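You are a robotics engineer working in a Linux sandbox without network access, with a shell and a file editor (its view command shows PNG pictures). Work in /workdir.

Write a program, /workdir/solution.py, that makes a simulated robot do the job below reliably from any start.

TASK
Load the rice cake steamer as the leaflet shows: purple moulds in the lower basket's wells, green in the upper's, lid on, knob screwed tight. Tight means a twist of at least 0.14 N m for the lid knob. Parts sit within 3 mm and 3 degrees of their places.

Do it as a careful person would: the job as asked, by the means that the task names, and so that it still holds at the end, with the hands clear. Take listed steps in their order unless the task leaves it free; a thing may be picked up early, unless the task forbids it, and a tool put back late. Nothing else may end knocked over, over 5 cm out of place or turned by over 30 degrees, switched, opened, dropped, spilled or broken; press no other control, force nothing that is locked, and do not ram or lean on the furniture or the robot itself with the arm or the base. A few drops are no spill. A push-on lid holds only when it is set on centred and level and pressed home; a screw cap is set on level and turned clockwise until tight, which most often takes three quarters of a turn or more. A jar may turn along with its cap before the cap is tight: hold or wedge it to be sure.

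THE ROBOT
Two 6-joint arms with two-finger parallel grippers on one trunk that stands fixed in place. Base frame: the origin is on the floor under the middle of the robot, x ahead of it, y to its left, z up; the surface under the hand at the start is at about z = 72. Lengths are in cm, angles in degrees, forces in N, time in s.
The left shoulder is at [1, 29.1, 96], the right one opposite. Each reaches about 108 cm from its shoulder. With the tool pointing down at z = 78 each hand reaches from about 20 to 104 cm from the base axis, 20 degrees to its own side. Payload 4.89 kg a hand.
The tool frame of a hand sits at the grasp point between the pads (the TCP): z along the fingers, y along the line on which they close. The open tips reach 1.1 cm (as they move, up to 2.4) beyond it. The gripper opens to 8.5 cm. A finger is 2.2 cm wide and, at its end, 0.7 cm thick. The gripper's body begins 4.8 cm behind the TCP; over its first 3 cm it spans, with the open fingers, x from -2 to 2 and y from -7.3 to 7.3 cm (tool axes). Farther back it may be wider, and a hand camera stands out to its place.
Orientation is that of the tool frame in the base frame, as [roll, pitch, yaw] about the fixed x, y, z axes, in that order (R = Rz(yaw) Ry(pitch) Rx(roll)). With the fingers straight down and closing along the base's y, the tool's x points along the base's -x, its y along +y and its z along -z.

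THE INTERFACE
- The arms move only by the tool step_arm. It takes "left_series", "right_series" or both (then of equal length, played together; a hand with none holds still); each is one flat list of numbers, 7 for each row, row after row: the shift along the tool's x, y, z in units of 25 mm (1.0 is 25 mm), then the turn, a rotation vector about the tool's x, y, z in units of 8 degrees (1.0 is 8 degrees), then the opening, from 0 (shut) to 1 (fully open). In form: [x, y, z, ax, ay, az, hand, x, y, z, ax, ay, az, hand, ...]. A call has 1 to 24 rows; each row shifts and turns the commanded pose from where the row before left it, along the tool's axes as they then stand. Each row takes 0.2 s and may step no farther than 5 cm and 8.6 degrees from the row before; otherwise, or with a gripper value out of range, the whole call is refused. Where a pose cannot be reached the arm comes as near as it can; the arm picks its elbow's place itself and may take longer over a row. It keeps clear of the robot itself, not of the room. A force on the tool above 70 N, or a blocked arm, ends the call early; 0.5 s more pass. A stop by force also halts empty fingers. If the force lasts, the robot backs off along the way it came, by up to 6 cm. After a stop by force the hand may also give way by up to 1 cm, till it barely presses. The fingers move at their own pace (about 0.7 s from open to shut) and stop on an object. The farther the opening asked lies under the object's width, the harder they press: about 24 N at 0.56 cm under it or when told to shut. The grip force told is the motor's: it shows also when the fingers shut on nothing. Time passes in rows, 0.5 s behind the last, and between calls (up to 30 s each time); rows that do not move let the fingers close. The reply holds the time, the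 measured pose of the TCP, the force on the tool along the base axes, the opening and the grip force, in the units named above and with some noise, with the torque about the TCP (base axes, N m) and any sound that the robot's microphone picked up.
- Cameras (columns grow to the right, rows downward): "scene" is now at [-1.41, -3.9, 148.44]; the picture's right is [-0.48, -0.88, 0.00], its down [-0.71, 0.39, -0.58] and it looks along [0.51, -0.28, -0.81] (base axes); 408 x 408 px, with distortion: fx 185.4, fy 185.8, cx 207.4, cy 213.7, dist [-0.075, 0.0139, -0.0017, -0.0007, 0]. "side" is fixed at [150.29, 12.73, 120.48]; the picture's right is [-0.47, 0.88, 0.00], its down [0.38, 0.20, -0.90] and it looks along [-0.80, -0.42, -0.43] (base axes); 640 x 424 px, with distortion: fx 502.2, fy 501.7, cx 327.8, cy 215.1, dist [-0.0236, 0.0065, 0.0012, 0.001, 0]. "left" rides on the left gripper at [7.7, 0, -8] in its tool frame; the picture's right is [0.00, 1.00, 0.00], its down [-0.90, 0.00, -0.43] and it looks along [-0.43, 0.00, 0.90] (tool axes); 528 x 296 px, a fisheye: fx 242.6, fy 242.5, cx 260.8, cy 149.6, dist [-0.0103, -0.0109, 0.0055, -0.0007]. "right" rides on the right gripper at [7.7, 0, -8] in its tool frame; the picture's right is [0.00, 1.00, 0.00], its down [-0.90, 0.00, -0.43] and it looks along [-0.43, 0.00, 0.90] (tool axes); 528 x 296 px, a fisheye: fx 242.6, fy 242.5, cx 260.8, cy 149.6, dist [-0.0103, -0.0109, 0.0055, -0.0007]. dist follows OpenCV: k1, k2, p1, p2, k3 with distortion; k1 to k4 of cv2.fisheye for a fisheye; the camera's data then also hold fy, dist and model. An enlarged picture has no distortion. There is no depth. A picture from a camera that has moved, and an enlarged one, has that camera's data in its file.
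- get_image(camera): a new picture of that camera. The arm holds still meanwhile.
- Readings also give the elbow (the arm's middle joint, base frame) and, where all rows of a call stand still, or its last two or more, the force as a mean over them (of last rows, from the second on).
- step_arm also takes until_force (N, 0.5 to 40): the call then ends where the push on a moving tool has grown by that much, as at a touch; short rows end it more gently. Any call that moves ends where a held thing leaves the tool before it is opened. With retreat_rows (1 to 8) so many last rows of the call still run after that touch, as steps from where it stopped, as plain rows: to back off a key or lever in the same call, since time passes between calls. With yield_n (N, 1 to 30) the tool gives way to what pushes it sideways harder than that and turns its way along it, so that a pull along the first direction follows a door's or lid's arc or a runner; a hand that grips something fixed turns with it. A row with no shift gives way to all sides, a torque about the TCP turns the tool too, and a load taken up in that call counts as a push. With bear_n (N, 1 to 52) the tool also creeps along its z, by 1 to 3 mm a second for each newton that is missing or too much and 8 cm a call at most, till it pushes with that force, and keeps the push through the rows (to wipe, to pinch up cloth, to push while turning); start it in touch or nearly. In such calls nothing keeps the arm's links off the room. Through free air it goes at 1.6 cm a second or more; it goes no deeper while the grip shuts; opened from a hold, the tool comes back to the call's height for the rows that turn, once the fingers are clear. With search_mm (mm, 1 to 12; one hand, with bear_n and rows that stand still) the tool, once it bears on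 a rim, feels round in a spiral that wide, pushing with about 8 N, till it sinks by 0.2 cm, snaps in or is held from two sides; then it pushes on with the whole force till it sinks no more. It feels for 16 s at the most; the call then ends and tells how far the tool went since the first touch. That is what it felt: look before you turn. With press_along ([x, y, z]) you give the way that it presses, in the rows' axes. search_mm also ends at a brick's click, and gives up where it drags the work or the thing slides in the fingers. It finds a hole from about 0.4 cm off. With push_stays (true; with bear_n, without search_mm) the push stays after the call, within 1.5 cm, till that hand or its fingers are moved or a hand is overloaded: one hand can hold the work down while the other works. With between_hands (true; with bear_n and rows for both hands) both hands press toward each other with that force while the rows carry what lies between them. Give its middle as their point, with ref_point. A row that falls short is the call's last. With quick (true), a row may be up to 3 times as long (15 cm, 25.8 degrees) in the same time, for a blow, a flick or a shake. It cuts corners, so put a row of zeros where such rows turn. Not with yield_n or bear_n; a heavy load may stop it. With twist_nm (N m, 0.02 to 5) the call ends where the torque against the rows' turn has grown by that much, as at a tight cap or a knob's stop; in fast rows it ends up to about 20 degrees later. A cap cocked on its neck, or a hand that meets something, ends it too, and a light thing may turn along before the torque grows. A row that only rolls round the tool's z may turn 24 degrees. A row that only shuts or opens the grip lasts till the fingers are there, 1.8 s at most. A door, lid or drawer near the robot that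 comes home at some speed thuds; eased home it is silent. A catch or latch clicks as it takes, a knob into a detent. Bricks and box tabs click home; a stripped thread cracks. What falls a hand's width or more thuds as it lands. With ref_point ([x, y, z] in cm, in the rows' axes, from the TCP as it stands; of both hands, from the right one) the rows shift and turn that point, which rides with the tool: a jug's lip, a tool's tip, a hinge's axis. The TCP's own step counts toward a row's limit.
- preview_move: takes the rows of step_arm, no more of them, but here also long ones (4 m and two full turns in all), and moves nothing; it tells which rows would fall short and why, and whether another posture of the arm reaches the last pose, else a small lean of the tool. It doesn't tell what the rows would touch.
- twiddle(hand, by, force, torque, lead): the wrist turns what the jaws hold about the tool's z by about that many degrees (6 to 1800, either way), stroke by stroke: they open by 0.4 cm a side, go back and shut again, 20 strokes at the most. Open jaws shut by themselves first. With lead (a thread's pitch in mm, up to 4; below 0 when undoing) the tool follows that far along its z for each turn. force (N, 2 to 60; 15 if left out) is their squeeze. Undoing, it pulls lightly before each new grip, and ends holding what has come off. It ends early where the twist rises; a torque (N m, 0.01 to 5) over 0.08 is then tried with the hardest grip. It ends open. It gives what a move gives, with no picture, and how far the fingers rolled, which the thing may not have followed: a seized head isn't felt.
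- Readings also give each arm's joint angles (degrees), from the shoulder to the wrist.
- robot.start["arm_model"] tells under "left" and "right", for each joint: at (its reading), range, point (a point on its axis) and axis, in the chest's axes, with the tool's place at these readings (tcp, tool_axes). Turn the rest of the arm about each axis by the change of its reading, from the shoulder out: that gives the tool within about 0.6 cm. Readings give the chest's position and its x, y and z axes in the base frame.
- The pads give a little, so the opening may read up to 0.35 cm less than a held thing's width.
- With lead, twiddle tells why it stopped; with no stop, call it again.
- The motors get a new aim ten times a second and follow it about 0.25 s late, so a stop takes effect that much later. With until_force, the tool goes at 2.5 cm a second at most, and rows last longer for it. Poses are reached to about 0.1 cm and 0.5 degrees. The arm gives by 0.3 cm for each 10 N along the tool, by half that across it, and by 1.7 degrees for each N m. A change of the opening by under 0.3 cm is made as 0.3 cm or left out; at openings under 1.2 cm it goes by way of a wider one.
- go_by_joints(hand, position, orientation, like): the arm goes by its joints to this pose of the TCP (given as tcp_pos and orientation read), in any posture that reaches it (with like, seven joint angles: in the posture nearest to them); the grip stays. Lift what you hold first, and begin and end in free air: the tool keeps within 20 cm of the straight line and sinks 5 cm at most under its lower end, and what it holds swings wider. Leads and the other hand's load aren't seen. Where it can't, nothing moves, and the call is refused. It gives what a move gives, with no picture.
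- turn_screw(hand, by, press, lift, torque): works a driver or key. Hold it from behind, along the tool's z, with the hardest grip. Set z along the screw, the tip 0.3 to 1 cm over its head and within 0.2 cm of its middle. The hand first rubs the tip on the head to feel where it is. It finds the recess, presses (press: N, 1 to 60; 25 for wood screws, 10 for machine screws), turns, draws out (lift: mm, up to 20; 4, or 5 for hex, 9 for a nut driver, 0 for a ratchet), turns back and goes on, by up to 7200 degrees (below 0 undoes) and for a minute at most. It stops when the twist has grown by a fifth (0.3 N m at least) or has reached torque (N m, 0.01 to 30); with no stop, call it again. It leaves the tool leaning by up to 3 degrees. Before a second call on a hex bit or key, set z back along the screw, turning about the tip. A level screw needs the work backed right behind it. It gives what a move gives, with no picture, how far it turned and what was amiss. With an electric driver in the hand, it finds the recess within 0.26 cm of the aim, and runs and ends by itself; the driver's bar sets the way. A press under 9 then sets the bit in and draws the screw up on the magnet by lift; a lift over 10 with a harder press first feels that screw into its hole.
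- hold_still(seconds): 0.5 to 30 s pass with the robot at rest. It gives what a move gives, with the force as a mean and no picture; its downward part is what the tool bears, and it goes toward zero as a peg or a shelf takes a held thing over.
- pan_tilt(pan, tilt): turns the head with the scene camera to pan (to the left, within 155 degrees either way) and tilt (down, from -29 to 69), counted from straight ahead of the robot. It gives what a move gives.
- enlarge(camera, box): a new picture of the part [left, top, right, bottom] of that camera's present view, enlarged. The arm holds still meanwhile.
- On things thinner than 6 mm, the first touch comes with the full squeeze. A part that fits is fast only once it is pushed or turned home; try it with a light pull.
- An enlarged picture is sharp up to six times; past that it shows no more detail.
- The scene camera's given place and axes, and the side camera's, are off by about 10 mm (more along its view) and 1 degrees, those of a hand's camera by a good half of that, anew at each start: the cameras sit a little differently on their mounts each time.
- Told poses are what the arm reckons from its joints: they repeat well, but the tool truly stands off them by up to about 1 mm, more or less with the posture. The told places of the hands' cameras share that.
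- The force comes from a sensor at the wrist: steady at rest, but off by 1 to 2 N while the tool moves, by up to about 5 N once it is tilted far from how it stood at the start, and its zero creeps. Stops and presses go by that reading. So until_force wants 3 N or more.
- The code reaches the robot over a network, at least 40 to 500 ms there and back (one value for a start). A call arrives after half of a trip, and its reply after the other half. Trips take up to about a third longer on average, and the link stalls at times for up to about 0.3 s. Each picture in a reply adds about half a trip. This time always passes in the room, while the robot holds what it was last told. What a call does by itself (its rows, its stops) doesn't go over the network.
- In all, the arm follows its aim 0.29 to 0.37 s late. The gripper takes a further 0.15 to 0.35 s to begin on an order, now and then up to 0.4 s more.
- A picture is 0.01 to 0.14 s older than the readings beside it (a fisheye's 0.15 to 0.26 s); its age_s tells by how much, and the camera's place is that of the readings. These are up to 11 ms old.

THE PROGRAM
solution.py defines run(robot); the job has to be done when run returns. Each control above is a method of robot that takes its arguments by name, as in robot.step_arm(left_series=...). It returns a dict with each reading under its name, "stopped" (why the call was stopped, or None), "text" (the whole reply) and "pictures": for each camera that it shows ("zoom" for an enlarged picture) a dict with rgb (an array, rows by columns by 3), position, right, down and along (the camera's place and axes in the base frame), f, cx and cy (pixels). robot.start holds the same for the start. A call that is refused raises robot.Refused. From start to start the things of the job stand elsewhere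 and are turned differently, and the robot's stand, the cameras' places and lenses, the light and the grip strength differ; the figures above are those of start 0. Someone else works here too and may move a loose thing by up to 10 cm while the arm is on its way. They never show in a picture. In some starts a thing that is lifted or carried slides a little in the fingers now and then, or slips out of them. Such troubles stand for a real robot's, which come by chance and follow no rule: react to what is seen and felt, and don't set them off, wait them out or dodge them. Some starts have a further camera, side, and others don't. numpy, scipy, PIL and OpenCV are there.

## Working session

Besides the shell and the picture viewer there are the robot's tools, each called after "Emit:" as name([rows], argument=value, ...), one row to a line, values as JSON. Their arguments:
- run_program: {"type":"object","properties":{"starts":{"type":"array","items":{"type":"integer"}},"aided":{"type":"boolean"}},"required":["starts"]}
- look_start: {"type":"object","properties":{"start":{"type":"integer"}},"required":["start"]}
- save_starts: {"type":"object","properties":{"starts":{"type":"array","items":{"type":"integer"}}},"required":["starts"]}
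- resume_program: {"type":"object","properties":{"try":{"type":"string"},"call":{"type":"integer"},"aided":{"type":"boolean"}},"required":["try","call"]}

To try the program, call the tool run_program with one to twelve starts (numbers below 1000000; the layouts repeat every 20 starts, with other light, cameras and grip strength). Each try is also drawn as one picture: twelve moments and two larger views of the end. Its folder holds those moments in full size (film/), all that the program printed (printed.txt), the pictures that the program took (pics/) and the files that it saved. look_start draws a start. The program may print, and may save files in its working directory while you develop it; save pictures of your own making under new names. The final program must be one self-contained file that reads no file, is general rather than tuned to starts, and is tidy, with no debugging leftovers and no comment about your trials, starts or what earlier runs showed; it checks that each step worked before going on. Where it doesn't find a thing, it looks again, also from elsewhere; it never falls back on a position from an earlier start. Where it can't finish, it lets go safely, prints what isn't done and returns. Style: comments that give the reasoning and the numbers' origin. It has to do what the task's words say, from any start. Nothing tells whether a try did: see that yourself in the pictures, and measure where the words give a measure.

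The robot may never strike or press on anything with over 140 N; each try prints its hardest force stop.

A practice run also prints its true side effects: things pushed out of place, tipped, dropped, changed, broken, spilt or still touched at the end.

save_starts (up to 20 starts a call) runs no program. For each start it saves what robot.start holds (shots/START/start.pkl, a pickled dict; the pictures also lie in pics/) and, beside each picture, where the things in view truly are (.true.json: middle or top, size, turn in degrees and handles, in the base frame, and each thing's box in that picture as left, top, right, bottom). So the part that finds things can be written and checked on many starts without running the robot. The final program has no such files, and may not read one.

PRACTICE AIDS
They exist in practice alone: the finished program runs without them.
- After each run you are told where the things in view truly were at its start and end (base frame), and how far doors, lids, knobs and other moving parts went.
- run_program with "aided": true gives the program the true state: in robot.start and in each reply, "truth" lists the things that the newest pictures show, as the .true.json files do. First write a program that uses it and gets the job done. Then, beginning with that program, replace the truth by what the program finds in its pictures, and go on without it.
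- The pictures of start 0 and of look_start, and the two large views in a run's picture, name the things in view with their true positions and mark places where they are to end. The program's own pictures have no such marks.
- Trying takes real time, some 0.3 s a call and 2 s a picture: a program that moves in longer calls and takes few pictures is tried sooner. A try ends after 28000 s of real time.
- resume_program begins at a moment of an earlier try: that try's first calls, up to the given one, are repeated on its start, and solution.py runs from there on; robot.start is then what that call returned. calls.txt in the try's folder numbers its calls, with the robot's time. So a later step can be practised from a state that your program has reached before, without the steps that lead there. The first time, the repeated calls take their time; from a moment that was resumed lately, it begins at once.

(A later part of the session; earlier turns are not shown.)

Emit:
run_program(starts=[214,204,207,211,218,220,221,222,223,225,226,234], aided=true)

```text
start 214: the program ran to its end; ended at 643 s after 327 calls; force stops 0; side effects: none; picture: runs/038_start214/film.png
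truly, at the start (base frame, cm): steamer pot middle [69.8, -34.0, 74.7], turned 180.0 degrees; steamer basket middle [95.2, -35.9, 74.4], turned 142.0 degrees; purple cake mould middle [64.6, -19.4, 73.4], turned 34.0 degrees; purple cake mould middle [77.5, -18.3, 73.4], turned 75.0 degrees; purple cake mould middle [44.7, -20.0, 73.4], turned 69.0 degrees; purple cake mould middle [55.2, -35.3, 73.4], turned 133.0 degrees; purple cake mould middle [90.3, -18.0, 73.4], turned 173.0 degrees; steamer basket middle [33.3, -40.7, 74.4], turned -70.0 degrees; green cake mould middle [51.4, -20.6, 73.4], turned -34.0 degrees; green cake mould middle [63.0, -12.8, 73.4], turned 161.0 degrees; green cake mould middle [36.2, -22.5, 73.4], turned -75.0 degrees; green cake mould middle [29.4, -21.4, 73.4], turned 102.0 degrees; green cake mould middle [36.8, -13.9, 73.4], turned -119.0 degrees; steamer lid middle [107.0, -19.1, 73.9], turned -179.0 degrees; lid knob middle [29.1, -15.6, 73.4], turned -95.0 degrees; steamer leaflet middle [72.0, -53.8, 85.3], turned -180.0 degrees
truly, at the end (base frame, cm): steamer pot middle [69.8, -34.0, 74.7], turned 180.0 degrees; steamer basket middle [69.8, -34.0, 79.1], turned 179.0 degrees; purple cake mould middle [72.5, -30.3, 78.5], turned -55.0 degrees; purple cake mould middle [74.2, -35.5, 78.5], turned -35.0 degrees; purple cake mould middle [65.4, -35.4, 78.5], turned 120.0 degrees; purple cake mould middle [67.1, -30.3, 78.5], turned 88.0 degrees; purple cake mould middle [69.8, -38.7, 78.5], turned -148.0 degrees; steamer basket middle [69.8, -33.9, 83.2], turned 180.0 degrees; green cake mould middle [74.3, -35.3, 82.6], turned -144.0 degrees; green cake mould middle [69.9, -38.4, 82.6], turned 131.0 degrees; green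 cake mould middle [67.1, -30.0, 82.6], turned 15.0 degrees; green cake mould middle [65.4, -35.3, 82.6], turned -9.0 degrees; green cake mould middle [72.6, -30.1, 82.6], turned -56.0 degrees; steamer lid middle [69.7, -33.8, 86.8], turned 180.0 degrees; lid knob middle [69.7, -33.8, 89.1], turned -177.0 degrees; steamer leaflet middle [72.0, -53.8, 85.3], turned -180.0 degrees
Trying again: the lid slipped from the fingers.
The knob is tight at 0.24 N m.
The steamer is loaded and closed.

start 204: the program ran to its end; ended at 590 s after 300 calls; force stops 0; side effects: none; picture: runs/038_start204/film.png
truly, at the start (base frame, cm): steamer pot middle [72.0, -32.7, 74.7], turned -180.0 degrees; steamer basket middle [96.5, -35.2, 74.4], turned 140.0 degrees; purple cake mould middle [72.6, -12.1, 73.4], turned -112.0 degrees; purple cake mould middle [93.3, -16.4, 73.4], turned 138.0 degrees; purple cake mould middle [75.7, -19.2, 73.4], turned -58.0 degrees; purple cake mould middle [84.5, -12.8, 73.4], turned -98.0 degrees; purple cake mould middle [55.5, -15.8, 73.4], turned -162.0 degrees; steamer basket middle [48.5, -35.9, 74.4], turned -142.0 degrees; green cake mould middle [30.9, -14.0, 73.4], turned 138.0 degrees; green cake mould middle [62.2, -12.6, 73.4], turned 119.0 degrees; green cake mould middle [43.5, -18.0, 73.4], turned 152.0 degrees; green cake mould middle [30.7, -32.2, 73.4], turned -80.0 degrees; green cake mould middle [39.2, -10.8, 73.4], turned 150.0 degrees; steamer lid middle [107.2, -19.7, 73.9], turned -180.0 degrees; lid knob middle [28.9, -23.8, 73.4], turned -107.0 degrees; steamer leaflet middle [72.0, -53.8, 85.3], turned -180.0 degrees
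truly, at the end (base frame, cm): steamer pot middle [72.0, -32.7, 74.7], turned 180.0 degrees; steamer basket middle [72.1, -32.5, 79.1], turned 179.0 degrees; purple cake mould middle [69.5, -28.8, 78.5], turned -42.0 degrees; purple cake mould middle [72.2, -37.0, 78.5], turned 158.0 degrees; purple cake mould middle [74.9, -28.9, 78.5], turned -99.0 degrees; purple cake mould middle [76.6, -34.0, 78.5], turned 160.0 degrees; purple cake mould middle [67.9, -33.9, 78.5], turned -112.0 degrees; steamer basket middle [72.1, -32.4, 83.2], turned 180.0 degrees; green cake mould middle [69.5, -28.7, 82.6], turned -152.0 degrees; green cake mould middle [72.2, -37.1, 82.6], turned 159.0 degrees; green cake mould middle [74.9, -28.7, 82.6], turned 32.0 degrees; green cake mould middle [67.8, -33.9, 82.6], turned -20.0 degrees; green cake mould middle [76.6, -33.9, 82.6], turned -140.0 degrees; steamer lid middle [72.1, -32.5, 86.8], turned 177.0 degrees; lid knob middle [72.1, -32.5, 89.1], turned 168.0 degrees; steamer leaflet middle [72.0, -53.8, 85.3], turned -180.0 degrees
The knob is tight at 0.25 N m.
The steamer is loaded and closed.

start 207: the program ran to its end; ended at 624 s after 328 calls; force stops 0; side effects: none; picture: runs/038_start207/film.png
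truly, at the start (base frame, cm): steamer pot middle [72.0, -32.7, 74.7], turned -180.0 degrees; steamer basket middle [96.6, -35.6, 74.4], turned 148.0 degrees; purple cake mould middle [86.2, -18.1, 73.4], turned 166.0 degrees; purple cake mould middle [76.0, -11.1, 73.4], turned -61.0 degrees; purple cake mould middle [67.5, -13.6, 73.4], turned -123.0 degrees; purple cake mould middle [76.4, -19.9, 73.4], turned -121.0 degrees; purple cake mould middle [57.6, -15.9, 73.4], turned -132.0 degrees; steamer basket middle [48.5, -35.9, 74.4], turned -142.0 degrees; green cake mould middle [36.6, -10.4, 73.4], turned -49.0 degrees; green cake mould middle [30.5, -42.1, 73.4], turned -156.0 degrees; green cake mould middle [43.7, -14.2, 73.4], turned -117.0 degrees; green cake mould middle [29.1, -10.6, 73.4], turned -126.0 degrees; green cake mould middle [49.9, -13.0, 73.4], turned 177.0 degrees; steamer lid middle [105.6, -18.5, 73.9], turned -180.0 degrees; lid knob middle [29.9, -34.4, 73.4], turned 0.0 degrees; steamer leaflet middle [72.0, -53.8, 85.3], turned -180.0 degrees
truly, at the end (base frame, cm): steamer pot middle [72.1, -32.7, 74.7], turned 180.0 degrees; steamer basket middle [72.2, -32.6, 79.1], turned -180.0 degrees; purple cake mould middle [72.3, -37.2, 78.5], turned -144.0 degrees; purple cake mould middle [76.7, -34.0, 78.5], turned -161.0 degrees; purple cake mould middle [69.6, -28.9, 78.5], turned -63.0 degrees; purple cake mould middle [75.0, -28.9, 78.5], turned -142.0 degrees; purple cake mould middle [67.9, -34.0, 78.5], turned -81.0 degrees; steamer basket middle [72.3, -32.6, 83.2], turned 180.0 degrees; green cake mould middle [75.0, -28.8, 82.6], turned 1.0 degrees; green cake mould middle [67.8, -34.0, 82.6], turned -147.0 degrees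; green cake mould middle [76.8, -34.1, 82.6], turned -38.0 degrees; green cake mould middle [69.5, -28.9, 82.6], turned -66.0 degrees; green cake mould middle [72.3, -37.3, 82.6], turned -143.0 degrees; steamer lid middle [72.3, -32.8, 86.8], turned 170.0 degrees; lid knob middle [72.3, -32.8, 89.1], turned 146.0 degrees; steamer leaflet middle [72.0, -53.8, 85.3], turned -180.0 degrees
Trying again: the lid slipped from the fingers.
The knob is tight at 0.25 N m.
The steamer is loaded and closed.

start 211: the program ran to its end; ended at 608 s after 299 calls; force stops 0; side effects: none; picture: runs/038_start211/film.png
truly, at the start (base frame, cm): steamer pot middle [72.0, -32.7, 74.7], turned -180.0 degrees; steamer basket middle [95.9, -35.7, 74.4], turned 140.0 degrees; purple cake mould middle [66.2, -16.4, 73.4], turned 175.0 degrees; purple cake mould middle [72.2, -19.4, 73.4], turned -166.0 degrees; purple cake mould middle [72.1, -13.4, 73.4], turned 180.0 degrees; purple cake mould middle [79.0, -11.0, 73.4], turned 7.0 degrees; purple cake mould middle [85.5, -16.9, 73.4], turned -163.0 degrees; steamer basket middle [46.7, -35.4, 74.4], turned -151.0 degrees; green cake mould middle [56.5, -8.7, 73.4], turned 129.0 degrees; green cake mould middle [50.4, -18.7, 73.4], turned -94.0 degrees; green cake mould middle [28.8, -26.6, 73.4], turned -82.0 degrees; green cake mould middle [30.0, -15.3, 73.4], turned 127.0 degrees; green cake mould middle [43.9, -15.9, 73.4], turned -180.0 degrees; steamer lid middle [105.7, -19.2, 73.9], turned 170.0 degrees; lid knob middle [36.9, -12.4, 73.4], turned -153.0 degrees; steamer leaflet middle [72.0, -53.8, 85.3], turned -180.0 degrees
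truly, at the end (base frame, cm): steamer pot middle [72.1, -32.7, 74.7], turned 180.0 degrees; steamer basket middle [72.1, -32.6, 79.1], turned -180.0 degrees; purple cake mould middle [67.7, -34.0, 78.5], turned 52.0 degrees; purple cake mould middle [69.3, -28.8, 78.5], turned -116.0 degrees; purple cake mould middle [74.8, -28.8, 78.5], turned -171.0 degrees; purple cake mould middle [76.5, -34.0, 78.5], turned -93.0 degrees; purple cake mould middle [72.1, -37.2, 78.5], turned -123.0 degrees; steamer basket middle [71.9, -32.7, 83.2], turned -180.0 degrees; green cake mould middle [71.9, -37.4, 82.6], turned 169.0 degrees; green cake mould middle [76.4, -34.1, 82.6], turned -14.0 degrees; green cake mould middle [67.6, -34.2, 82.6], turned -72.0 degrees; green cake mould middle [69.2, -29.1, 82.6], turned 17.0 degrees; green cake mould middle [74.6, -28.9, 82.6], turned -120.0 degrees; steamer lid middle [71.8, -32.8, 86.8], turned 165.0 degrees; lid knob middle [71.8, -32.8, 89.1], turned 134.0 degrees; steamer leaflet middle [72.0, -53.8, 85.3], turned -180.0 degrees
The knob is tight at 0.24 N m.
The steamer is loaded and closed.

start 218: the program ran to its end; ended at 651 s after 346 calls; force stops 0; side effects: none; picture: runs/038_start218/film.png
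truly, at the start (base frame, cm): steamer pot middle [72.0, -27.7, 74.7], turned -180.0 degrees; steamer basket middle [96.5, -30.3, 74.4], turned 140.0 degrees; purple cake mould middle [75.2, -6.4, 73.4], turned -46.0 degrees; purple cake mould middle [91.9, -8.5, 73.4], turned -148.0 degrees; purple cake mould middle [84.6, -9.1, 73.4], turned -28.0 degrees; purple cake mould middle [77.5, -13.1, 73.4], turned 167.0 degrees; purple cake mould middle [62.6, -11.2, 73.4], turned -132.0 degrees; steamer basket middle [48.5, -30.9, 74.4], turned -142.0 degrees; green cake mould middle [46.8, -8.1, 73.4], turned -170.0 degrees; green cake mould middle [28.6, -17.1, 73.4], turned -108.0 degrees; green cake mould middle [29.4, -7.9, 73.4], turned -112.0 degrees; green cake mould middle [39.5, -8.8, 73.4], turned 122.0 degrees; green cake mould middle [55.3, -8.7, 73.4], turned -145.0 degrees; steamer lid middle [106.5, -13.6, 73.9], turned -180.0 degrees; lid knob middle [30.9, -26.5, 73.4], turned -159.0 degrees; steamer leaflet middle [72.0, -48.8, 85.3], turned -180.0 degrees
truly, at the end (base frame, cm): steamer pot middle [72.0, -27.7, 74.7], turned 180.0 degrees; steamer basket middle [72.1, -27.6, 79.1], turned -180.0 degrees; purple cake mould middle [69.4, -23.9, 78.5], turned 16.0 degrees; purple cake mould middle [72.2, -32.3, 78.5], turned -118.0 degrees; purple cake mould middle [76.6, -29.1, 78.5], turned 42.0 degrees; purple cake mould middle [74.8, -23.9, 78.5], turned 157.0 degrees; purple cake mould middle [67.7, -29.1, 78.5], turned 98.0 degrees; steamer basket middle [72.0, -27.7, 83.2], turned -180.0 degrees; green cake mould middle [76.5, -29.2, 82.6], turned -111.0 degrees; green cake mould middle [67.6, -29.1, 82.6], turned -58.0 degrees; green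 cake mould middle [69.3, -24.0, 82.6], turned 129.0 degrees; green cake mould middle [74.7, -23.9, 82.6], turned -178.0 degrees; green cake mould middle [72.0, -32.4, 82.6], turned -175.0 degrees; steamer lid middle [72.0, -27.7, 86.8], turned 172.0 degrees; lid knob middle [72.0, -27.7, 89.1], turned 137.0 degrees; steamer leaflet middle [72.0, -48.8, 85.3], turned -180.0 degrees
Trying again: the fingers missed the purple mould.
The knob is tight at 0.25 N m.
The steamer is loaded and closed.

start 220: the program ran to its end; ended at 669 s after 300 calls; force stops 0; side effects: none; picture: runs/038_start220/film.png
truly, at the start (base frame, cm): steamer pot middle [72.0, -32.7, 74.7], turned -180.0 degrees; steamer basket middle [96.0, -35.2, 74.4], turned 146.0 degrees; purple cake mould middle [84.6, -13.7, 73.4], turned 46.0 degrees; purple cake mould middle [92.3, -18.3, 73.4], turned 155.0 degrees; purple cake mould middle [61.3, -17.7, 73.4], turned -158.0 degrees; purple cake mould middle [70.8, -12.0, 73.4], turned -73.0 degrees; purple cake mould middle [54.3, -18.4, 73.4], turned -86.0 degrees; steamer basket middle [47.6, -35.7, 74.4], turned -145.0 degrees; green cake mould middle [53.9, -12.3, 73.4], turned -174.0 degrees; green cake mould middle [74.6, -20.5, 73.4], turned 90.0 degrees; green cake mould middle [29.7, -17.2, 73.4], turned 1.0 degrees; green cake mould middle [35.8, -14.7, 73.4], turned 57.0 degrees; green cake mould middle [45.4, -12.4, 73.4], turned -64.0 degrees; steamer lid middle [107.1, -18.5, 73.9], turned 176.0 degrees; lid knob middle [43.6, -53.0, 73.4], turned 131.0 degrees; steamer leaflet middle [73.2, -54.2, 85.3], turned 180.0 degrees
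truly, at the end (base frame, cm): steamer pot middle [72.0, -32.7, 74.7], turned 180.0 degrees; steamer basket middle [72.1, -32.6, 79.1], turned -180.0 degrees; purple cake mould middle [76.6, -34.1, 78.5], turned -53.0 degrees; purple cake mould middle [72.1, -37.2, 78.5], turned -156.0 degrees; purple cake mould middle [69.4, -28.9, 78.5], turned 92.0 degrees; purple cake mould middle [74.9, -28.9, 78.5], turned -14.0 degrees; purple cake mould middle [67.8, -34.1, 78.5], turned -16.0 degrees; steamer basket middle [72.0, -32.7, 83.2], turned 180.0 degrees; green cake mould middle [76.4, -34.1, 82.6], turned -74.0 degrees; green cake mould middle [71.9, -37.4, 82.6], turned 80.0 degrees; green cake mould middle [67.7, -34.0, 82.6], turned -129.0 degrees; green cake mould middle [69.3, -28.9, 82.6], turned 127.0 degrees; green cake mould middle [74.8, -28.9, 82.6], turned 6.0 degrees; steamer lid middle [72.0, -32.7, 86.8], turned 166.0 degrees; lid knob middle [72.0, -32.7, 89.1], turned 26.0 degrees; steamer leaflet middle [73.2, -54.2, 85.3], turned 180.0 degrees
The knob is tight at 0.23 N m.
The steamer is loaded and closed.

start 221: the program ran to its end; ended at 651 s after 325 calls; force stops 0; side effects: none; picture: runs/038_start221/film.png
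truly, at the start (base frame, cm): steamer pot middle [72.0, -32.7, 74.7], turned -180.0 degrees; steamer basket middle [95.5, -35.7, 74.4], turned 140.0 degrees; purple cake mould middle [62.0, -12.8, 73.4], turned 79.0 degrees; purple cake mould middle [78.5, -13.0, 73.4], turned -64.0 degrees; purple cake mould middle [94.4, -12.8, 73.4], turned -48.0 degrees; purple cake mould middle [68.3, -18.7, 73.4], turned -180.0 degrees; purple cake mould middle [55.5, -13.1, 73.4], turned -83.0 degrees; steamer basket middle [48.4, -32.8, 74.4], turned -149.0 degrees; green cake mould middle [29.9, -16.9, 73.4], turned 10.0 degrees; green cake mould middle [78.0, -19.3, 73.4], turned 97.0 degrees; green cake mould middle [30.3, -38.1, 73.4], turned -104.0 degrees; green cake mould middle [46.3, -11.9, 73.4], turned -9.0 degrees; green cake mould middle [30.1, -31.0, 73.4], turned -36.0 degrees; steamer lid middle [109.2, -20.0, 73.9], turned -179.0 degrees; lid knob middle [37.3, -15.2, 73.4], turned -79.0 degrees; steamer leaflet middle [72.0, -53.8, 85.3], turned -180.0 degrees
truly, at the end (base frame, cm): steamer pot middle [72.0, -32.7, 74.7], turned 180.0 degrees; steamer basket middle [72.1, -32.6, 79.1], turned -180.0 degrees; purple cake mould middle [69.5, -28.9, 78.5], turned 169.0 degrees; purple cake mould middle [76.6, -34.1, 78.5], turned -174.0 degrees; purple cake mould middle [72.1, -37.1, 78.5], turned 2.0 degrees; purple cake mould middle [74.8, -28.9, 78.5], turned 110.0 degrees; purple cake mould middle [67.9, -34.1, 78.5], turned -34.0 degrees; steamer basket middle [72.0, -32.7, 83.2], turned -180.0 degrees; green cake mould middle [74.7, -28.9, 82.6], turned 71.0 degrees; green cake mould middle [72.0, -37.3, 82.6], turned 77.0 degrees; green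 cake mould middle [67.6, -34.1, 82.6], turned -74.0 degrees; green cake mould middle [76.5, -34.1, 82.6], turned 51.0 degrees; green cake mould middle [69.3, -29.0, 82.6], turned -136.0 degrees; steamer lid middle [71.9, -32.8, 86.8], turned -177.0 degrees; lid knob middle [71.9, -32.8, 89.1], turned -152.0 degrees; steamer leaflet middle [72.0, -53.8, 85.3], turned -180.0 degrees
The knob is tight at 0.23 N m.
The steamer is loaded and closed.

start 222: the program ran to its end; ended at 347 s after 146 calls; force stops 0; side effects: none; picture: runs/038_start222/film.png
truly, at the start (base frame, cm): steamer pot middle [72.0, -32.7, 74.7], turned -180.0 degrees; steamer basket middle [96.5, -35.0, 74.4], turned 146.0 degrees; purple cake mould middle [78.3, -17.6, 73.4], turned 80.0 degrees; purple cake mould middle [84.6, -17.4, 73.4], turned 78.0 degrees; purple cake mould middle [96.2, -11.1, 73.4], turned -146.0 degrees; purple cake mould middle [70.5, -18.6, 73.4], turned -167.0 degrees; purple cake mould middle [86.1, -10.4, 73.4], turned -97.0 degrees; steamer basket middle [48.5, -35.9, 74.4], turned -142.0 degrees; green cake mould middle [53.5, -15.7, 73.4], turned 17.0 degrees; green cake mould middle [63.0, -11.9, 73.4], turned -48.0 degrees; green cake mould middle [34.1, -18.0, 73.4], turned -13.0 degrees; green cake mould middle [33.0, -54.5, 73.4], turned -32.0 degrees; green cake mould middle [70.4, -11.6, 73.4], turned -17.0 degrees; steamer lid middle [109.2, -17.7, 73.9], turned 178.0 degrees; lid knob middle [30.9, -25.0, 73.4], turned 139.0 degrees; steamer leaflet middle [72.0, -53.9, 85.3], turned -180.0 degrees
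truly, at the end (base frame, cm): steamer pot middle [72.0, -32.7, 74.7], turned 180.0 degrees; steamer basket middle [72.0, -32.7, 79.1], turned -180.0 degrees; purple cake mould middle [69.4, -29.0, 78.5], turned 20.0 degrees; purple cake mould middle [74.8, -28.9, 78.5], turned 138.0 degrees; purple cake mould middle [72.1, -37.4, 78.5], turned 118.0 degrees; purple cake mould middle [67.6, -34.1, 78.5], turned 83.0 degrees; purple cake mould middle [76.5, -34.2, 78.5], turned -47.0 degrees; steamer basket middle [48.5, -35.9, 74.4], turned -142.0 degrees; green cake mould middle [53.5, -15.7, 73.4], turned 17.0 degrees; green cake mould middle [63.0, -11.9, 73.4], turned -48.0 degrees; green cake mould middle [34.1, -18.0, 73.4], turned -13.0 degrees; green cake mould middle [33.0, -54.5, 73.4], turned -32.0 degrees; green cake mould middle [70.4, -11.6, 73.4], turned -17.0 degrees; steamer lid middle [109.3, -17.6, 73.9], turned 178.0 degrees; lid knob middle [30.9, -25.0, 73.4], turned 139.0 degrees; folded blue t-shirt middle [134.7, -27.6, 74.0], turned -179.0 degrees
Trying again: there is no free way for the arm.
Trying again: there is no free way for the arm.
Trying again: there is no free way for the arm.
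Trying again: there is no free way for the arm.
Trying again: there is no free way for the arm.
Trying again: there is no free way for the arm.
Trying again: there is no free way for the arm.
Stopped: there is no free way for the arm. Not done: the upper basket, the green moulds, the lid, the knob.

start 223: the program ran to its end; ended at 633 s after 323 calls; force stops 0; side effects: none; picture: runs/038_start223/film.png
truly, at the start (base frame, cm): steamer pot middle [72.0, -32.7, 74.7], turned -180.0 degrees; steamer basket middle [95.2, -35.9, 74.4], turned 142.0 degrees; purple cake mould middle [87.8, -12.6, 73.4], turned -118.0 degrees; purple cake mould middle [90.0, -18.9, 73.4], turned 180.0 degrees; purple cake mould middle [59.0, -11.8, 73.4], turned -173.0 degrees; purple cake mould middle [67.1, -11.7, 73.4], turned 172.0 degrees; purple cake mould middle [72.7, -19.3, 73.4], turned 172.0 degrees; steamer basket middle [47.7, -35.5, 74.4], turned -147.0 degrees; green cake mould middle [39.3, -13.9, 73.4], turned 130.0 degrees; green cake mould middle [55.1, -18.2, 73.4], turned -47.0 degrees; green cake mould middle [30.0, -22.8, 73.4], turned -15.0 degrees; green cake mould middle [30.7, -33.1, 73.4], turned 175.0 degrees; green cake mould middle [74.7, -11.4, 73.4], turned 165.0 degrees; steamer lid middle [108.7, -17.7, 73.9], turned 178.0 degrees; lid knob middle [45.8, -14.9, 73.4], turned -131.0 degrees; steamer leaflet middle [77.7, -54.7, 85.3], turned -180.0 degrees
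truly, at the end (base frame, cm): steamer pot middle [72.0, -32.7, 74.7], turned 180.0 degrees; steamer basket middle [72.1, -32.7, 79.1], turned -180.0 degrees; purple cake mould middle [76.6, -34.1, 78.5], turned 142.0 degrees; purple cake mould middle [72.1, -37.3, 78.5], turned -158.0 degrees; purple cake mould middle [67.8, -34.2, 78.5], turned -124.0 degrees; purple cake mould middle [69.5, -29.0, 78.5], turned -128.0 degrees; purple cake mould middle [74.8, -29.0, 78.5], turned 132.0 degrees; steamer basket middle [72.1, -32.6, 83.2], turned 180.0 degrees; green cake mould middle [75.0, -28.9, 82.6], turned -174.0 degrees; green cake mould middle [76.6, -34.1, 82.6], turned 12.0 degrees; green cake mould middle [69.4, -28.7, 82.6], turned 55.0 degrees; green cake mould middle [67.7, -34.0, 82.6], turned -175.0 degrees; green cake mould middle [72.1, -37.3, 82.6], turned 135.0 degrees; steamer lid middle [72.1, -32.7, 86.8], turned -178.0 degrees; lid knob middle [72.1, -32.7, 89.1], turned -142.0 degrees; steamer leaflet middle [77.7, -54.7, 85.3], turned -180.0 degrees
The knob is tight at 0.27 N m.
The steamer is loaded and closed.

start 225: the program ran to its end; ended at 580 s after 302 calls; force stops 0; side effects: none; picture: runs/038_start225/film.png
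truly, at the start (base frame, cm): steamer pot middle [72.0, -32.7, 74.7], turned -180.0 degrees; steamer basket middle [96.8, -35.6, 74.4], turned 142.0 degrees; purple cake mould middle [78.9, -18.2, 73.4], turned -84.0 degrees; purple cake mould middle [89.4, -13.5, 73.4], turned -162.0 degrees; purple cake mould middle [56.5, -12.5, 73.4], turned 155.0 degrees; purple cake mould middle [64.3, -17.7, 73.4], turned -121.0 degrees; purple cake mould middle [71.7, -12.0, 73.4], turned -63.0 degrees; steamer basket middle [48.5, -35.9, 74.4], turned -142.0 degrees; green cake mould middle [40.2, -17.2, 73.4], turned 98.0 degrees; green cake mould middle [40.1, -8.2, 73.4], turned -75.0 degrees; green cake mould middle [49.6, -11.3, 73.4], turned 1.0 degrees; green cake mould middle [31.2, -18.4, 73.4], turned -69.0 degrees; green cake mould middle [47.9, -17.3, 73.4], turned -160.0 degrees; steamer lid middle [107.3, -18.1, 73.9], turned 176.0 degrees; lid knob middle [31.3, -39.3, 73.4], turned -170.0 degrees; steamer leaflet middle [72.5, -54.4, 85.3], turned -180.0 degrees
truly, at the end (base frame, cm): steamer pot middle [72.0, -32.7, 74.7], turned 180.0 degrees; steamer basket middle [72.1, -32.6, 79.1], turned -180.0 degrees; purple cake mould middle [76.6, -34.1, 78.5], turned 156.0 degrees; purple cake mould middle [72.2, -37.2, 78.5], turned -153.0 degrees; purple cake mould middle [67.8, -34.1, 78.5], turned 26.0 degrees; purple cake mould middle [69.4, -28.9, 78.5], turned -51.0 degrees; purple cake mould middle [74.9, -28.8, 78.5], turned -4.0 degrees; steamer basket middle [72.1, -32.8, 83.2], turned 180.0 degrees; green cake mould middle [69.3, -29.0, 82.6], turned 168.0 degrees; green cake mould middle [74.9, -28.9, 82.6], turned -25.0 degrees; green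 cake mould middle [72.1, -37.5, 82.6], turned 41.0 degrees; green cake mould middle [67.7, -34.2, 82.6], turned 161.0 degrees; green cake mould middle [76.6, -34.2, 82.6], turned -80.0 degrees; steamer lid middle [72.1, -32.7, 86.8], turned 165.0 degrees; lid knob middle [72.1, -32.7, 89.1], turned 117.0 degrees; steamer leaflet middle [72.5, -54.4, 85.3], turned -180.0 degrees
The knob is tight at 0.24 N m.
The steamer is loaded and closed.

start 226: the program ran to its end; ended at 670 s after 323 calls; force stops 0; side effects: none; picture: runs/038_start226/film.png
truly, at the start (base frame, cm): steamer pot middle [72.0, -32.7, 74.7], turned -180.0 degrees; steamer basket middle [95.2, -35.9, 74.4], turned 142.0 degrees; purple cake mould middle [74.0, -11.0, 73.4], turned -30.0 degrees; purple cake mould middle [88.6, -19.0, 73.4], turned -10.0 degrees; purple cake mould middle [80.7, -14.4, 73.4], turned 167.0 degrees; purple cake mould middle [95.2, -15.7, 73.4], turned -27.0 degrees; purple cake mould middle [64.7, -17.2, 73.4], turned -166.0 degrees; steamer basket middle [48.5, -35.9, 74.4], turned -142.0 degrees; green cake mould middle [37.0, -12.9, 73.4], turned 130.0 degrees; green cake mould middle [67.2, -9.9, 73.4], turned 55.0 degrees; green cake mould middle [28.7, -12.9, 73.4], turned -55.0 degrees; green cake mould middle [56.5, -18.0, 73.4], turned 146.0 degrees; green cake mould middle [71.2, -19.3, 73.4], turned 11.0 degrees; steamer lid middle [108.9, -18.6, 73.9], turned -176.0 degrees; lid knob middle [29.8, -27.6, 73.4], turned 126.0 degrees; steamer leaflet middle [72.5, -54.2, 85.3], turned 179.0 degrees
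truly, at the end (base frame, cm): steamer pot middle [72.0, -32.7, 74.7], turned 180.0 degrees; steamer basket middle [72.1, -32.6, 79.1], turned -180.0 degrees; purple cake mould middle [69.4, -28.8, 78.5], turned 60.0 degrees; purple cake mould middle [76.6, -34.0, 78.5], turned -120.0 degrees; purple cake mould middle [74.8, -28.8, 78.5], turned -133.0 degrees; purple cake mould middle [72.1, -37.2, 78.5], turned 33.0 degrees; purple cake mould middle [67.8, -34.0, 78.5], turned 54.0 degrees; steamer basket middle [72.0, -32.7, 83.2], turned -180.0 degrees; green cake mould middle [69.2, -29.0, 82.6], turned -161.0 degrees; green cake mould middle [72.1, -37.4, 82.6], turned 25.0 degrees; green cake mould middle [67.8, -34.1, 82.6], turned 165.0 degrees; green cake mould middle [74.8, -29.0, 82.6], turned -144.0 degrees; green cake mould middle [76.5, -34.1, 82.6], turned 91.0 degrees; steamer lid middle [72.1, -32.8, 86.8], turned -171.0 degrees; lid knob middle [72.1, -32.8, 89.1], turned 91.0 degrees; steamer leaflet middle [72.5, -54.2, 85.3], turned 179.0 degrees
The knob is tight at 0.24 N m.
The steamer is loaded and closed.

start 234: the program ran to its end; ended at 682 s after 300 calls; force stops 0; side effects: none; picture: runs/038_start234/film.png
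truly, at the start (base frame, cm): steamer pot middle [69.8, -34.0, 74.7], turned 180.0 degrees; steamer basket middle [95.2, -35.9, 74.4], turned 142.0 degrees; purple cake mould middle [64.6, -19.4, 73.4], turned 34.0 degrees; purple cake mould middle [77.5, -18.3, 73.4], turned 75.0 degrees; purple cake mould middle [44.7, -20.0, 73.4], turned 69.0 degrees; purple cake mould middle [55.2, -35.3, 73.4], turned 133.0 degrees; purple cake mould middle [90.3, -18.0, 73.4], turned 173.0 degrees; steamer basket middle [33.3, -40.7, 74.4], turned -70.0 degrees; green cake mould middle [51.4, -20.6, 73.4], turned -34.0 degrees; green cake mould middle [63.0, -12.8, 73.4], turned 161.0 degrees; green cake mould middle [36.2, -22.5, 73.4], turned -75.0 degrees; green cake mould middle [29.4, -21.4, 73.4], turned 102.0 degrees; green cake mould middle [36.8, -13.9, 73.4], turned -119.0 degrees; steamer lid middle [107.0, -19.1, 73.9], turned -179.0 degrees; lid knob middle [29.1, -15.6, 73.4], turned -95.0 degrees; steamer leaflet middle [72.0, -53.8, 85.3], turned -180.0 degrees
truly, at the end (base frame, cm): steamer pot middle [69.8, -34.0, 74.7], turned 180.0 degrees; steamer basket middle [69.8, -34.0, 79.1], turned 180.0 degrees; purple cake mould middle [72.6, -30.3, 78.5], turned -56.0 degrees; purple cake mould middle [74.3, -35.5, 78.5], turned -36.0 degrees; purple cake mould middle [65.5, -35.4, 78.5], turned 120.0 degrees; purple cake mould middle [67.1, -30.3, 78.5], turned 92.0 degrees; purple cake mould middle [69.9, -38.6, 78.5], turned -148.0 degrees; steamer basket middle [69.8, -34.0, 83.2], turned -180.0 degrees; green cake mould middle [74.2, -35.4, 82.6], turned -154.0 degrees; green cake mould middle [69.7, -38.6, 82.6], turned 131.0 degrees; green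 cake mould middle [67.0, -30.3, 82.6], turned -164.0 degrees; green cake mould middle [65.3, -35.4, 82.6], turned -8.0 degrees; green cake mould middle [72.5, -30.1, 82.6], turned -50.0 degrees; steamer lid middle [69.7, -34.0, 86.8], turned 176.0 degrees; lid knob middle [69.7, -34.0, 89.1], turned -180.0 degrees; steamer leaflet middle [72.0, -53.8, 85.3], turned -180.0 degrees
The knob is tight at 0.25 N m.
The steamer is loaded and closed.
```

```bash
cd /workdir/dev && python3 acc.py 038; grep -h "\] short" ../runs/038*/notes.txt | cut -c1-100
```

```text
038_start204 pot  0  0 | placed  1  1 ,  3  0 ,  1  1 | end  1  2 ,  1  3 ,  1  2 | wells [ 0.12 -0.02  0.1  -0.06] 0.07 0.02
038_start207 pot  1  0 | placed  1  1 ,  2 -1 ,  2  1 | end  1  1 ,  2  1 ,  2 -1 | wells [ 0.1   0.   -0.02 -0.02] 0.02 0.08
038_start211 pot  1  0 | placed  1  1 , -1 -1 , -2  0 | end  0  1 , -2  0 , -3 -1 | wells [-0.02  0.04  0.04 -0.04] 0.04 0.06
038_start214 pot  0  0 | placed  0  0 ,  0  1 , -1  1 | end  0  0 ,  0  1 , -1  2 | wells [ 0.   -0.04  0.06  0.08] 0.05 0.06
038_start218 pot  0  0 | placed  1  1 ,  0  0 , -1  0 | end  1  1 ,  0  0 ,  0  0 | wells [ 0.04 -0.06  0.02 -0.02] 0.05 0.06
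038_start220 pot  0  0 | placed  1  1 ,  0  0 , -1  0 | end  1  1 ,  0  0 ,  0  0 | wells [ 0.06 -0.04  0.02  0.04] 0.04 0.07
038_start221 pot  0  0 | placed  1  1 ,  0  0 , -1  1 | end  1  1 ,  0  0 , -1 -1 | wells [ 0.08 -0.02  0.02  0.02] 0.07 0.04
038_start223 pot  0  0 | placed  0  0 ,  0  1 ,  1  1 | end  1  0 ,  1  1 ,  1  0 | wells [ 0.06 -0.02  0.06  0.  ] 0.04 0.09
038_start225 pot  0  0 | placed  0  1 ,  0 -1 ,  1  0 | end  1  1 ,  1 -1 ,  1  0 | wells [ 0.08 -0.02  0.02  0.04] 0.05 0.09
038_start226 pot  0  0 | placed  1  1 ,  0 -1 ,  0 -1 | end  1  1 ,  0  0 ,  1 -1 | wells [ 0.04  0.04  0.08 -0.02] 0.04 0.07
038_start234 pot  0  0 | placed  0  0 , -1  1 , -1  1 | end  0  0 ,  0  0 , -1  0 | wells [ 0.08 -0.02 -0.06  0.04] 0.04 0.07
[ 0.02  0.    0.06  0.07  0.03 -0.01 -0.02  0.05  0.07  0.08  0.03  0.05  0.    0.    0.06 -0.01  0.03  0.01]
[0.04 0.   0.05 0.04 0.11 0.08 0.12 0.07 0.04 0.06 0.1  0.1  0.13 0.1  0.04 0.03 0.04 0.04]
[321 t617] short [ 0.    0.02 -0.6 ] [-0.01 -0.1  -0.5 ] t: 617.4 | left_tcp_pos: [45.02, 31.95, 108
```

```bash
cd /workdir/dev && tail -n 16 ../runs/038_start222/notes.txt | cut -c1-170; tail -n 22 ../runs/038_start222/calls.txt | tr '\n' ';'; grep -B4 -A3 "\] short" ../runs/038*/notes.txt | cut -c1-160
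```

```text
[123 t252] well [ 0.03 -0.1  -0.08] 0.7 0.96
[123 t252] well [ 0.12 -0.01 -0.06] 0.7 0.93
[123 t252] well [ 0.08  0.09 -0.06] 1.0 0.94
[123 t252] well [ 0.03 -0.   -0.07] 0.6 0.95
[123 t252] well [-0.04  0.03 -0.08] 0.1 0.95
[125 t259] refit lid err [0.11 0.09 0.04] tilt 0.0/0
[127 t261] refit lid err [0.1  0.11 0.04] tilt 0.0/0
[132 t270] picked lid [109.3  -17.59  71.99] err [0.1  0.11 0.04] tilt 0.0/0 [-3.24 -0.    4.59] 44.1 0.55
[132 t270] PRINT Trying again: there is no free way for the arm.
[133 t276] PRINT Trying again: there is no free way for the arm.
[134 t283] PRINT Trying again: there is no free way for the arm.
[135 t290] PRINT Trying again: there is no free way for the arm.
[136 t296] PRINT Trying again: there is no free way for the arm.
[137 t302] PRINT Trying again: there is no free way for the arm.
[138 t309] PRINT Trying again: there is no free way for the arm.
[139 t316] PRINT Stopped: there is no free way for the arm. Not done: the upper basket, the green moulds, the lid, the knob.
125 259.1 s enlarge;126 260.9 s step_arm;127 261.1 s enlarge;128 262.7 s step_arm;129 266.2 s step_arm;130 267.4 s step_arm;131 268.9 s step_arm;132 270.5 s step_arm;133 276.5 s step_arm;134 283.1 s step_arm;135 289.7 s step_arm;136 296.1 s step_arm;137 302.5 s step_arm;138 309.3 s step_arm;139 315.6 s step_arm;140 322.1 s step_arm;141 333.2 s step_arm;142 338.8 s step_arm;143 341.7 s step_arm;144 343.1 s step_arm;145 345.0 s step_arm;146 347.0 s step_arm;../runs/038_start207/notes.txt-[286 t506] held knob True [-0.43 -0.04  3.9 ] 12.1 err [ 0.02  0.11 -0.21] tilt 0.2/0
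../runs/038_start207/notes.txt-[288 t511] lowered -0.35 [-0.07  0.   -0.35] [-0.1  0.2  0.2]
../runs/038_start207/notes.txt-[318 t613] STOP stopped in row 5 (right hand): the torque grew by the amount asked; the commande [] [72.25, -32.64, 91.12] 3.28
../runs/038_start207/notes.txt-[319 t614] screwed 0.25 [ 0.02 -0.05  2.19] [0.01 0.01 0.26]
../runs/038_start207/notes.txt:[321 t617] short [ 0.    0.02 -0.6 ] [-0.01 -0.1  -0.5 ] t: 617.4 | left_tcp_pos: [45.02, 31.95, 108.05] | left_orientation: [180
../runs/038_start207/notes.txt-[323 t618] refit lid err [0.04 0.04 0.15] tilt 0.0/0
../runs/038_start207/notes.txt-[325 t620] knobfit [-0.01 -0.    0.08] 1.0
../runs/038_start207/notes.txt-[325 t620] PRINT The knob is tight at 0.25 N m.
```

```bash
cd /workdir; ls; wc -l src/*.py; cat dev/t17.py; cat runs/038_start222/printed.txt | tail -30; tail -40 runs/038_start222/notes.txt | cut -c1-220
```

```text
dev
lay.png
m.png
m2.png
pics
runs
shots
solution.py
src
src_v1
src_v2_backup
start0
tools_lay.py
   237 src/a_base.py
   517 src/b_vision.py
   325 src/c_arm.py
   388 src/d_scout.py
   281 src/e_handler.py
   263 src/f_job.py
    76 src/z_debug.py
  2087 total
from off import *
import _all
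_all._note=lambda *a:None
class R: start=pickle.load(open(f'../shots/1/start.pkl','rb'))
def state(run,n):
    l=[l for l in load(run) if l['n']<=n][-1];J=Job(R);room=J.room;room.leaflet=Pose(*l['leaflet']);room.ground=l['ground'];room.table=l['table']
    for k,p,Rm,st in l['parts']: (room.stack if st else room.loose).append(Part(k,Pose(p,Rm)))
    J.arm.aim=Pose(l['p'],l['R']);return J
def leaning_lid(J,az,tilt):
    c=J.top().pose.p;out=heading(az);R_=turn(tilt*heading(az+90));up=R_@(-out)
    rimz=J.top().pose.p[2]+4.8;foot=np.r_[c[:2],72]+out*(8.5+(rimz-72)/np.tan(np.radians(tilt)))
    return Part('lid',Pose(foot+8.3*up,R_))
if __name__=='__main__':
    J=state('022_start8',475)
    for tilt in (58,66,74):
      res=[]
      for az in range(-30,211,20):
        lid=leaning_lid(J,az,tilt);J.room.loose.append(lid);g=J.choose_grip(lid);J.room.loose.pop()
        res.append((az,g and (round(180-(lid.pose*g).tilt),round(180-g.tilt))))
      print(tilt,res)
    lid=leaning_lid(J,12,73);hand=hand_balls(2.0);S=J.room.solids();print(lid.middle)
    for cost,g,*_ in grips(lid,72):
        t=lid.pose*g
        if 180-t.tilt<30: print(round(cost,1),t.p,t.R[:,2],posture(t) is not None,round(J.room.room_for(t,hand,S),2),round(J.room.room_for(t.raised(*approach(lid)),hand,S),2))
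Trying again: there is no free way for the arm.
Trying again: there is no free way for the arm.
Trying again: there is no free way for the arm.
Trying again: there is no free way for the arm.
Trying again: there is no free way for the arm.
Trying again: there is no free way for the arm.
Trying again: there is no free way for the arm.
Stopped: there is no free way for the arm. Not done: the upper basket, the green moulds, the lid, the knob.
[42 t105] refit basket err [ 0.06  0.05 -0.01] tilt 0.0/0 yaw 0.0
[49 t120] picked purple [ 96.14 -11.11  71.99] err [-0.06 -0.01 -0.01] tilt 0.0/0 [ 0.53 -0.    3.88] 12.2 3.8
[51 t123] refit basket err [ 0.06 -0.04 -0.01] tilt 0.0/0 yaw -0.0
[52 t123] held purple True [ 0.64 -0.    3.86] 12.2 err [-0.06  0.12 -0.05] tilt 0.1/1
[55 t132] lowered 0.0 [-0.01 -0.01  0.  ] [ 0.4 -0.2  0.5]
[64 t147] picked purple [ 86.06 -10.29  71.99] err [-0.04  0.11 -0.01] tilt 0.0/0 [0.01 0.   3.85] 0.1 3.75
[66 t150] refit basket err [ 0.07  0.02 -0.01] tilt 0.0/0 yaw 0.0
[67 t150] held purple True [0.03 0.05 3.91] 0.1 err [-0.08  0.06 -0.03] tilt 0.2/0
[70 t159] lowered -0.04 [ 0.04  0.01 -0.04] [ 0.4 -0.1  0.7]
[79 t173] picked purple [ 84.52 -17.35  71.99] err [-0.08  0.05 -0.01] tilt 0.0/0 [0.03 0.   4.04] 0.2 3.75
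[81 t176] refit basket err [ 0.06  0.03 -0.01] tilt 0.0/0 yaw -0.0
[82 t176] held purple True [0.02 0.06 4.11] 0.2 err [-0.01  0.01 -0.06] tilt 0.2/0
[85 t184] lowered -0.05 [ 0.04  0.01 -0.05] [0.4 0.  0.7]
[94 t200] picked purple [ 78.23 -17.52  71.99] err [-0.07  0.08 -0.01] tilt 0.0/0 [0.05 0.   3.91] 0.2 3.8
[96 t203] refit basket err [ 0.04  0.06 -0.01] tilt 0.0/0 yaw 0.0
[97 t203] held purple True [0.09 0.04 4.  ] 0.2 err [ 0.03  0.07 -0.05] tilt 0.2/0
[100 t211] lowered -0.08 [ 0.01  0.03 -0.08] [0.2 0.4 0.6]
[109 t226] picked purple [ 70.49 -18.5   71.99] err [-0.01  0.1  -0.01] tilt 0.0/0 [0.04 0.   3.9 ] 0.0 3.8
[111 t230] refit basket err [-0.    0.04 -0.01] tilt 0.0/0 yaw 0.1
[112 t230] held purple True [ 0.01 -0.07  3.97] 0.0 err [ 0.05  0.03 -0.06] tilt 0.4/0
[115 t239] lowered -0.07 [ 0.03  0.05 -0.07] [-0.2  0.4  0.7]
[119 t244] refit basket err [ 0.07  0.02 -0.01] tilt 0.0/0 yaw -0.0
[121 t246] refit basket err [ 0.08  0.01 -0.01] tilt 0.0/0 yaw 0.0
[123 t252] refit basket err [ 0.09  0.03 -0.01] tilt 0.0/0 yaw -0.0
[123 t252] well [ 0.03 -0.1  -0.08] 0.7 0.96
[123 t252] well [ 0.12 -0.01 -0.06] 0.7 0.93
[123 t252] well [ 0.08  0.09 -0.06] 1.0 0.94
[123 t252] well [ 0.03 -0.   -0.07] 0.6 0.95
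[123 t252] well [-0.04  0.03 -0.08] 0.1 0.95
[125 t259] refit lid err [0.11 0.09 0.04] tilt 0.0/0
[127 t261] refit lid err [0.1  0.11 0.04] tilt 0.0/0
[132 t270] picked lid [109.3  -17.59  71.99] err [0.1  0.11 0.04] tilt 0.0/0 [-3.24 -0.    4.59] 44.1 0.55
[132 t270] PRINT Trying again: there is no free way for the arm.
[133 t276] PRINT Trying again: there is no free way for the arm.
[134 t283] PRINT Trying again: there is no free way for the arm.
[135 t290] PRINT Trying again: there is no free way for the arm.
[136 t296] PRINT Trying again: there is no free way for the arm.
[137 t302] PRINT Trying again: there is no free way for the arm.
[138 t309] PRINT Trying again: there is no free way for the arm.
[139 t316] PRINT Stopped: there is no free way for the arm. Not done: the upper basket, the green moulds, the lid, the knob.
```

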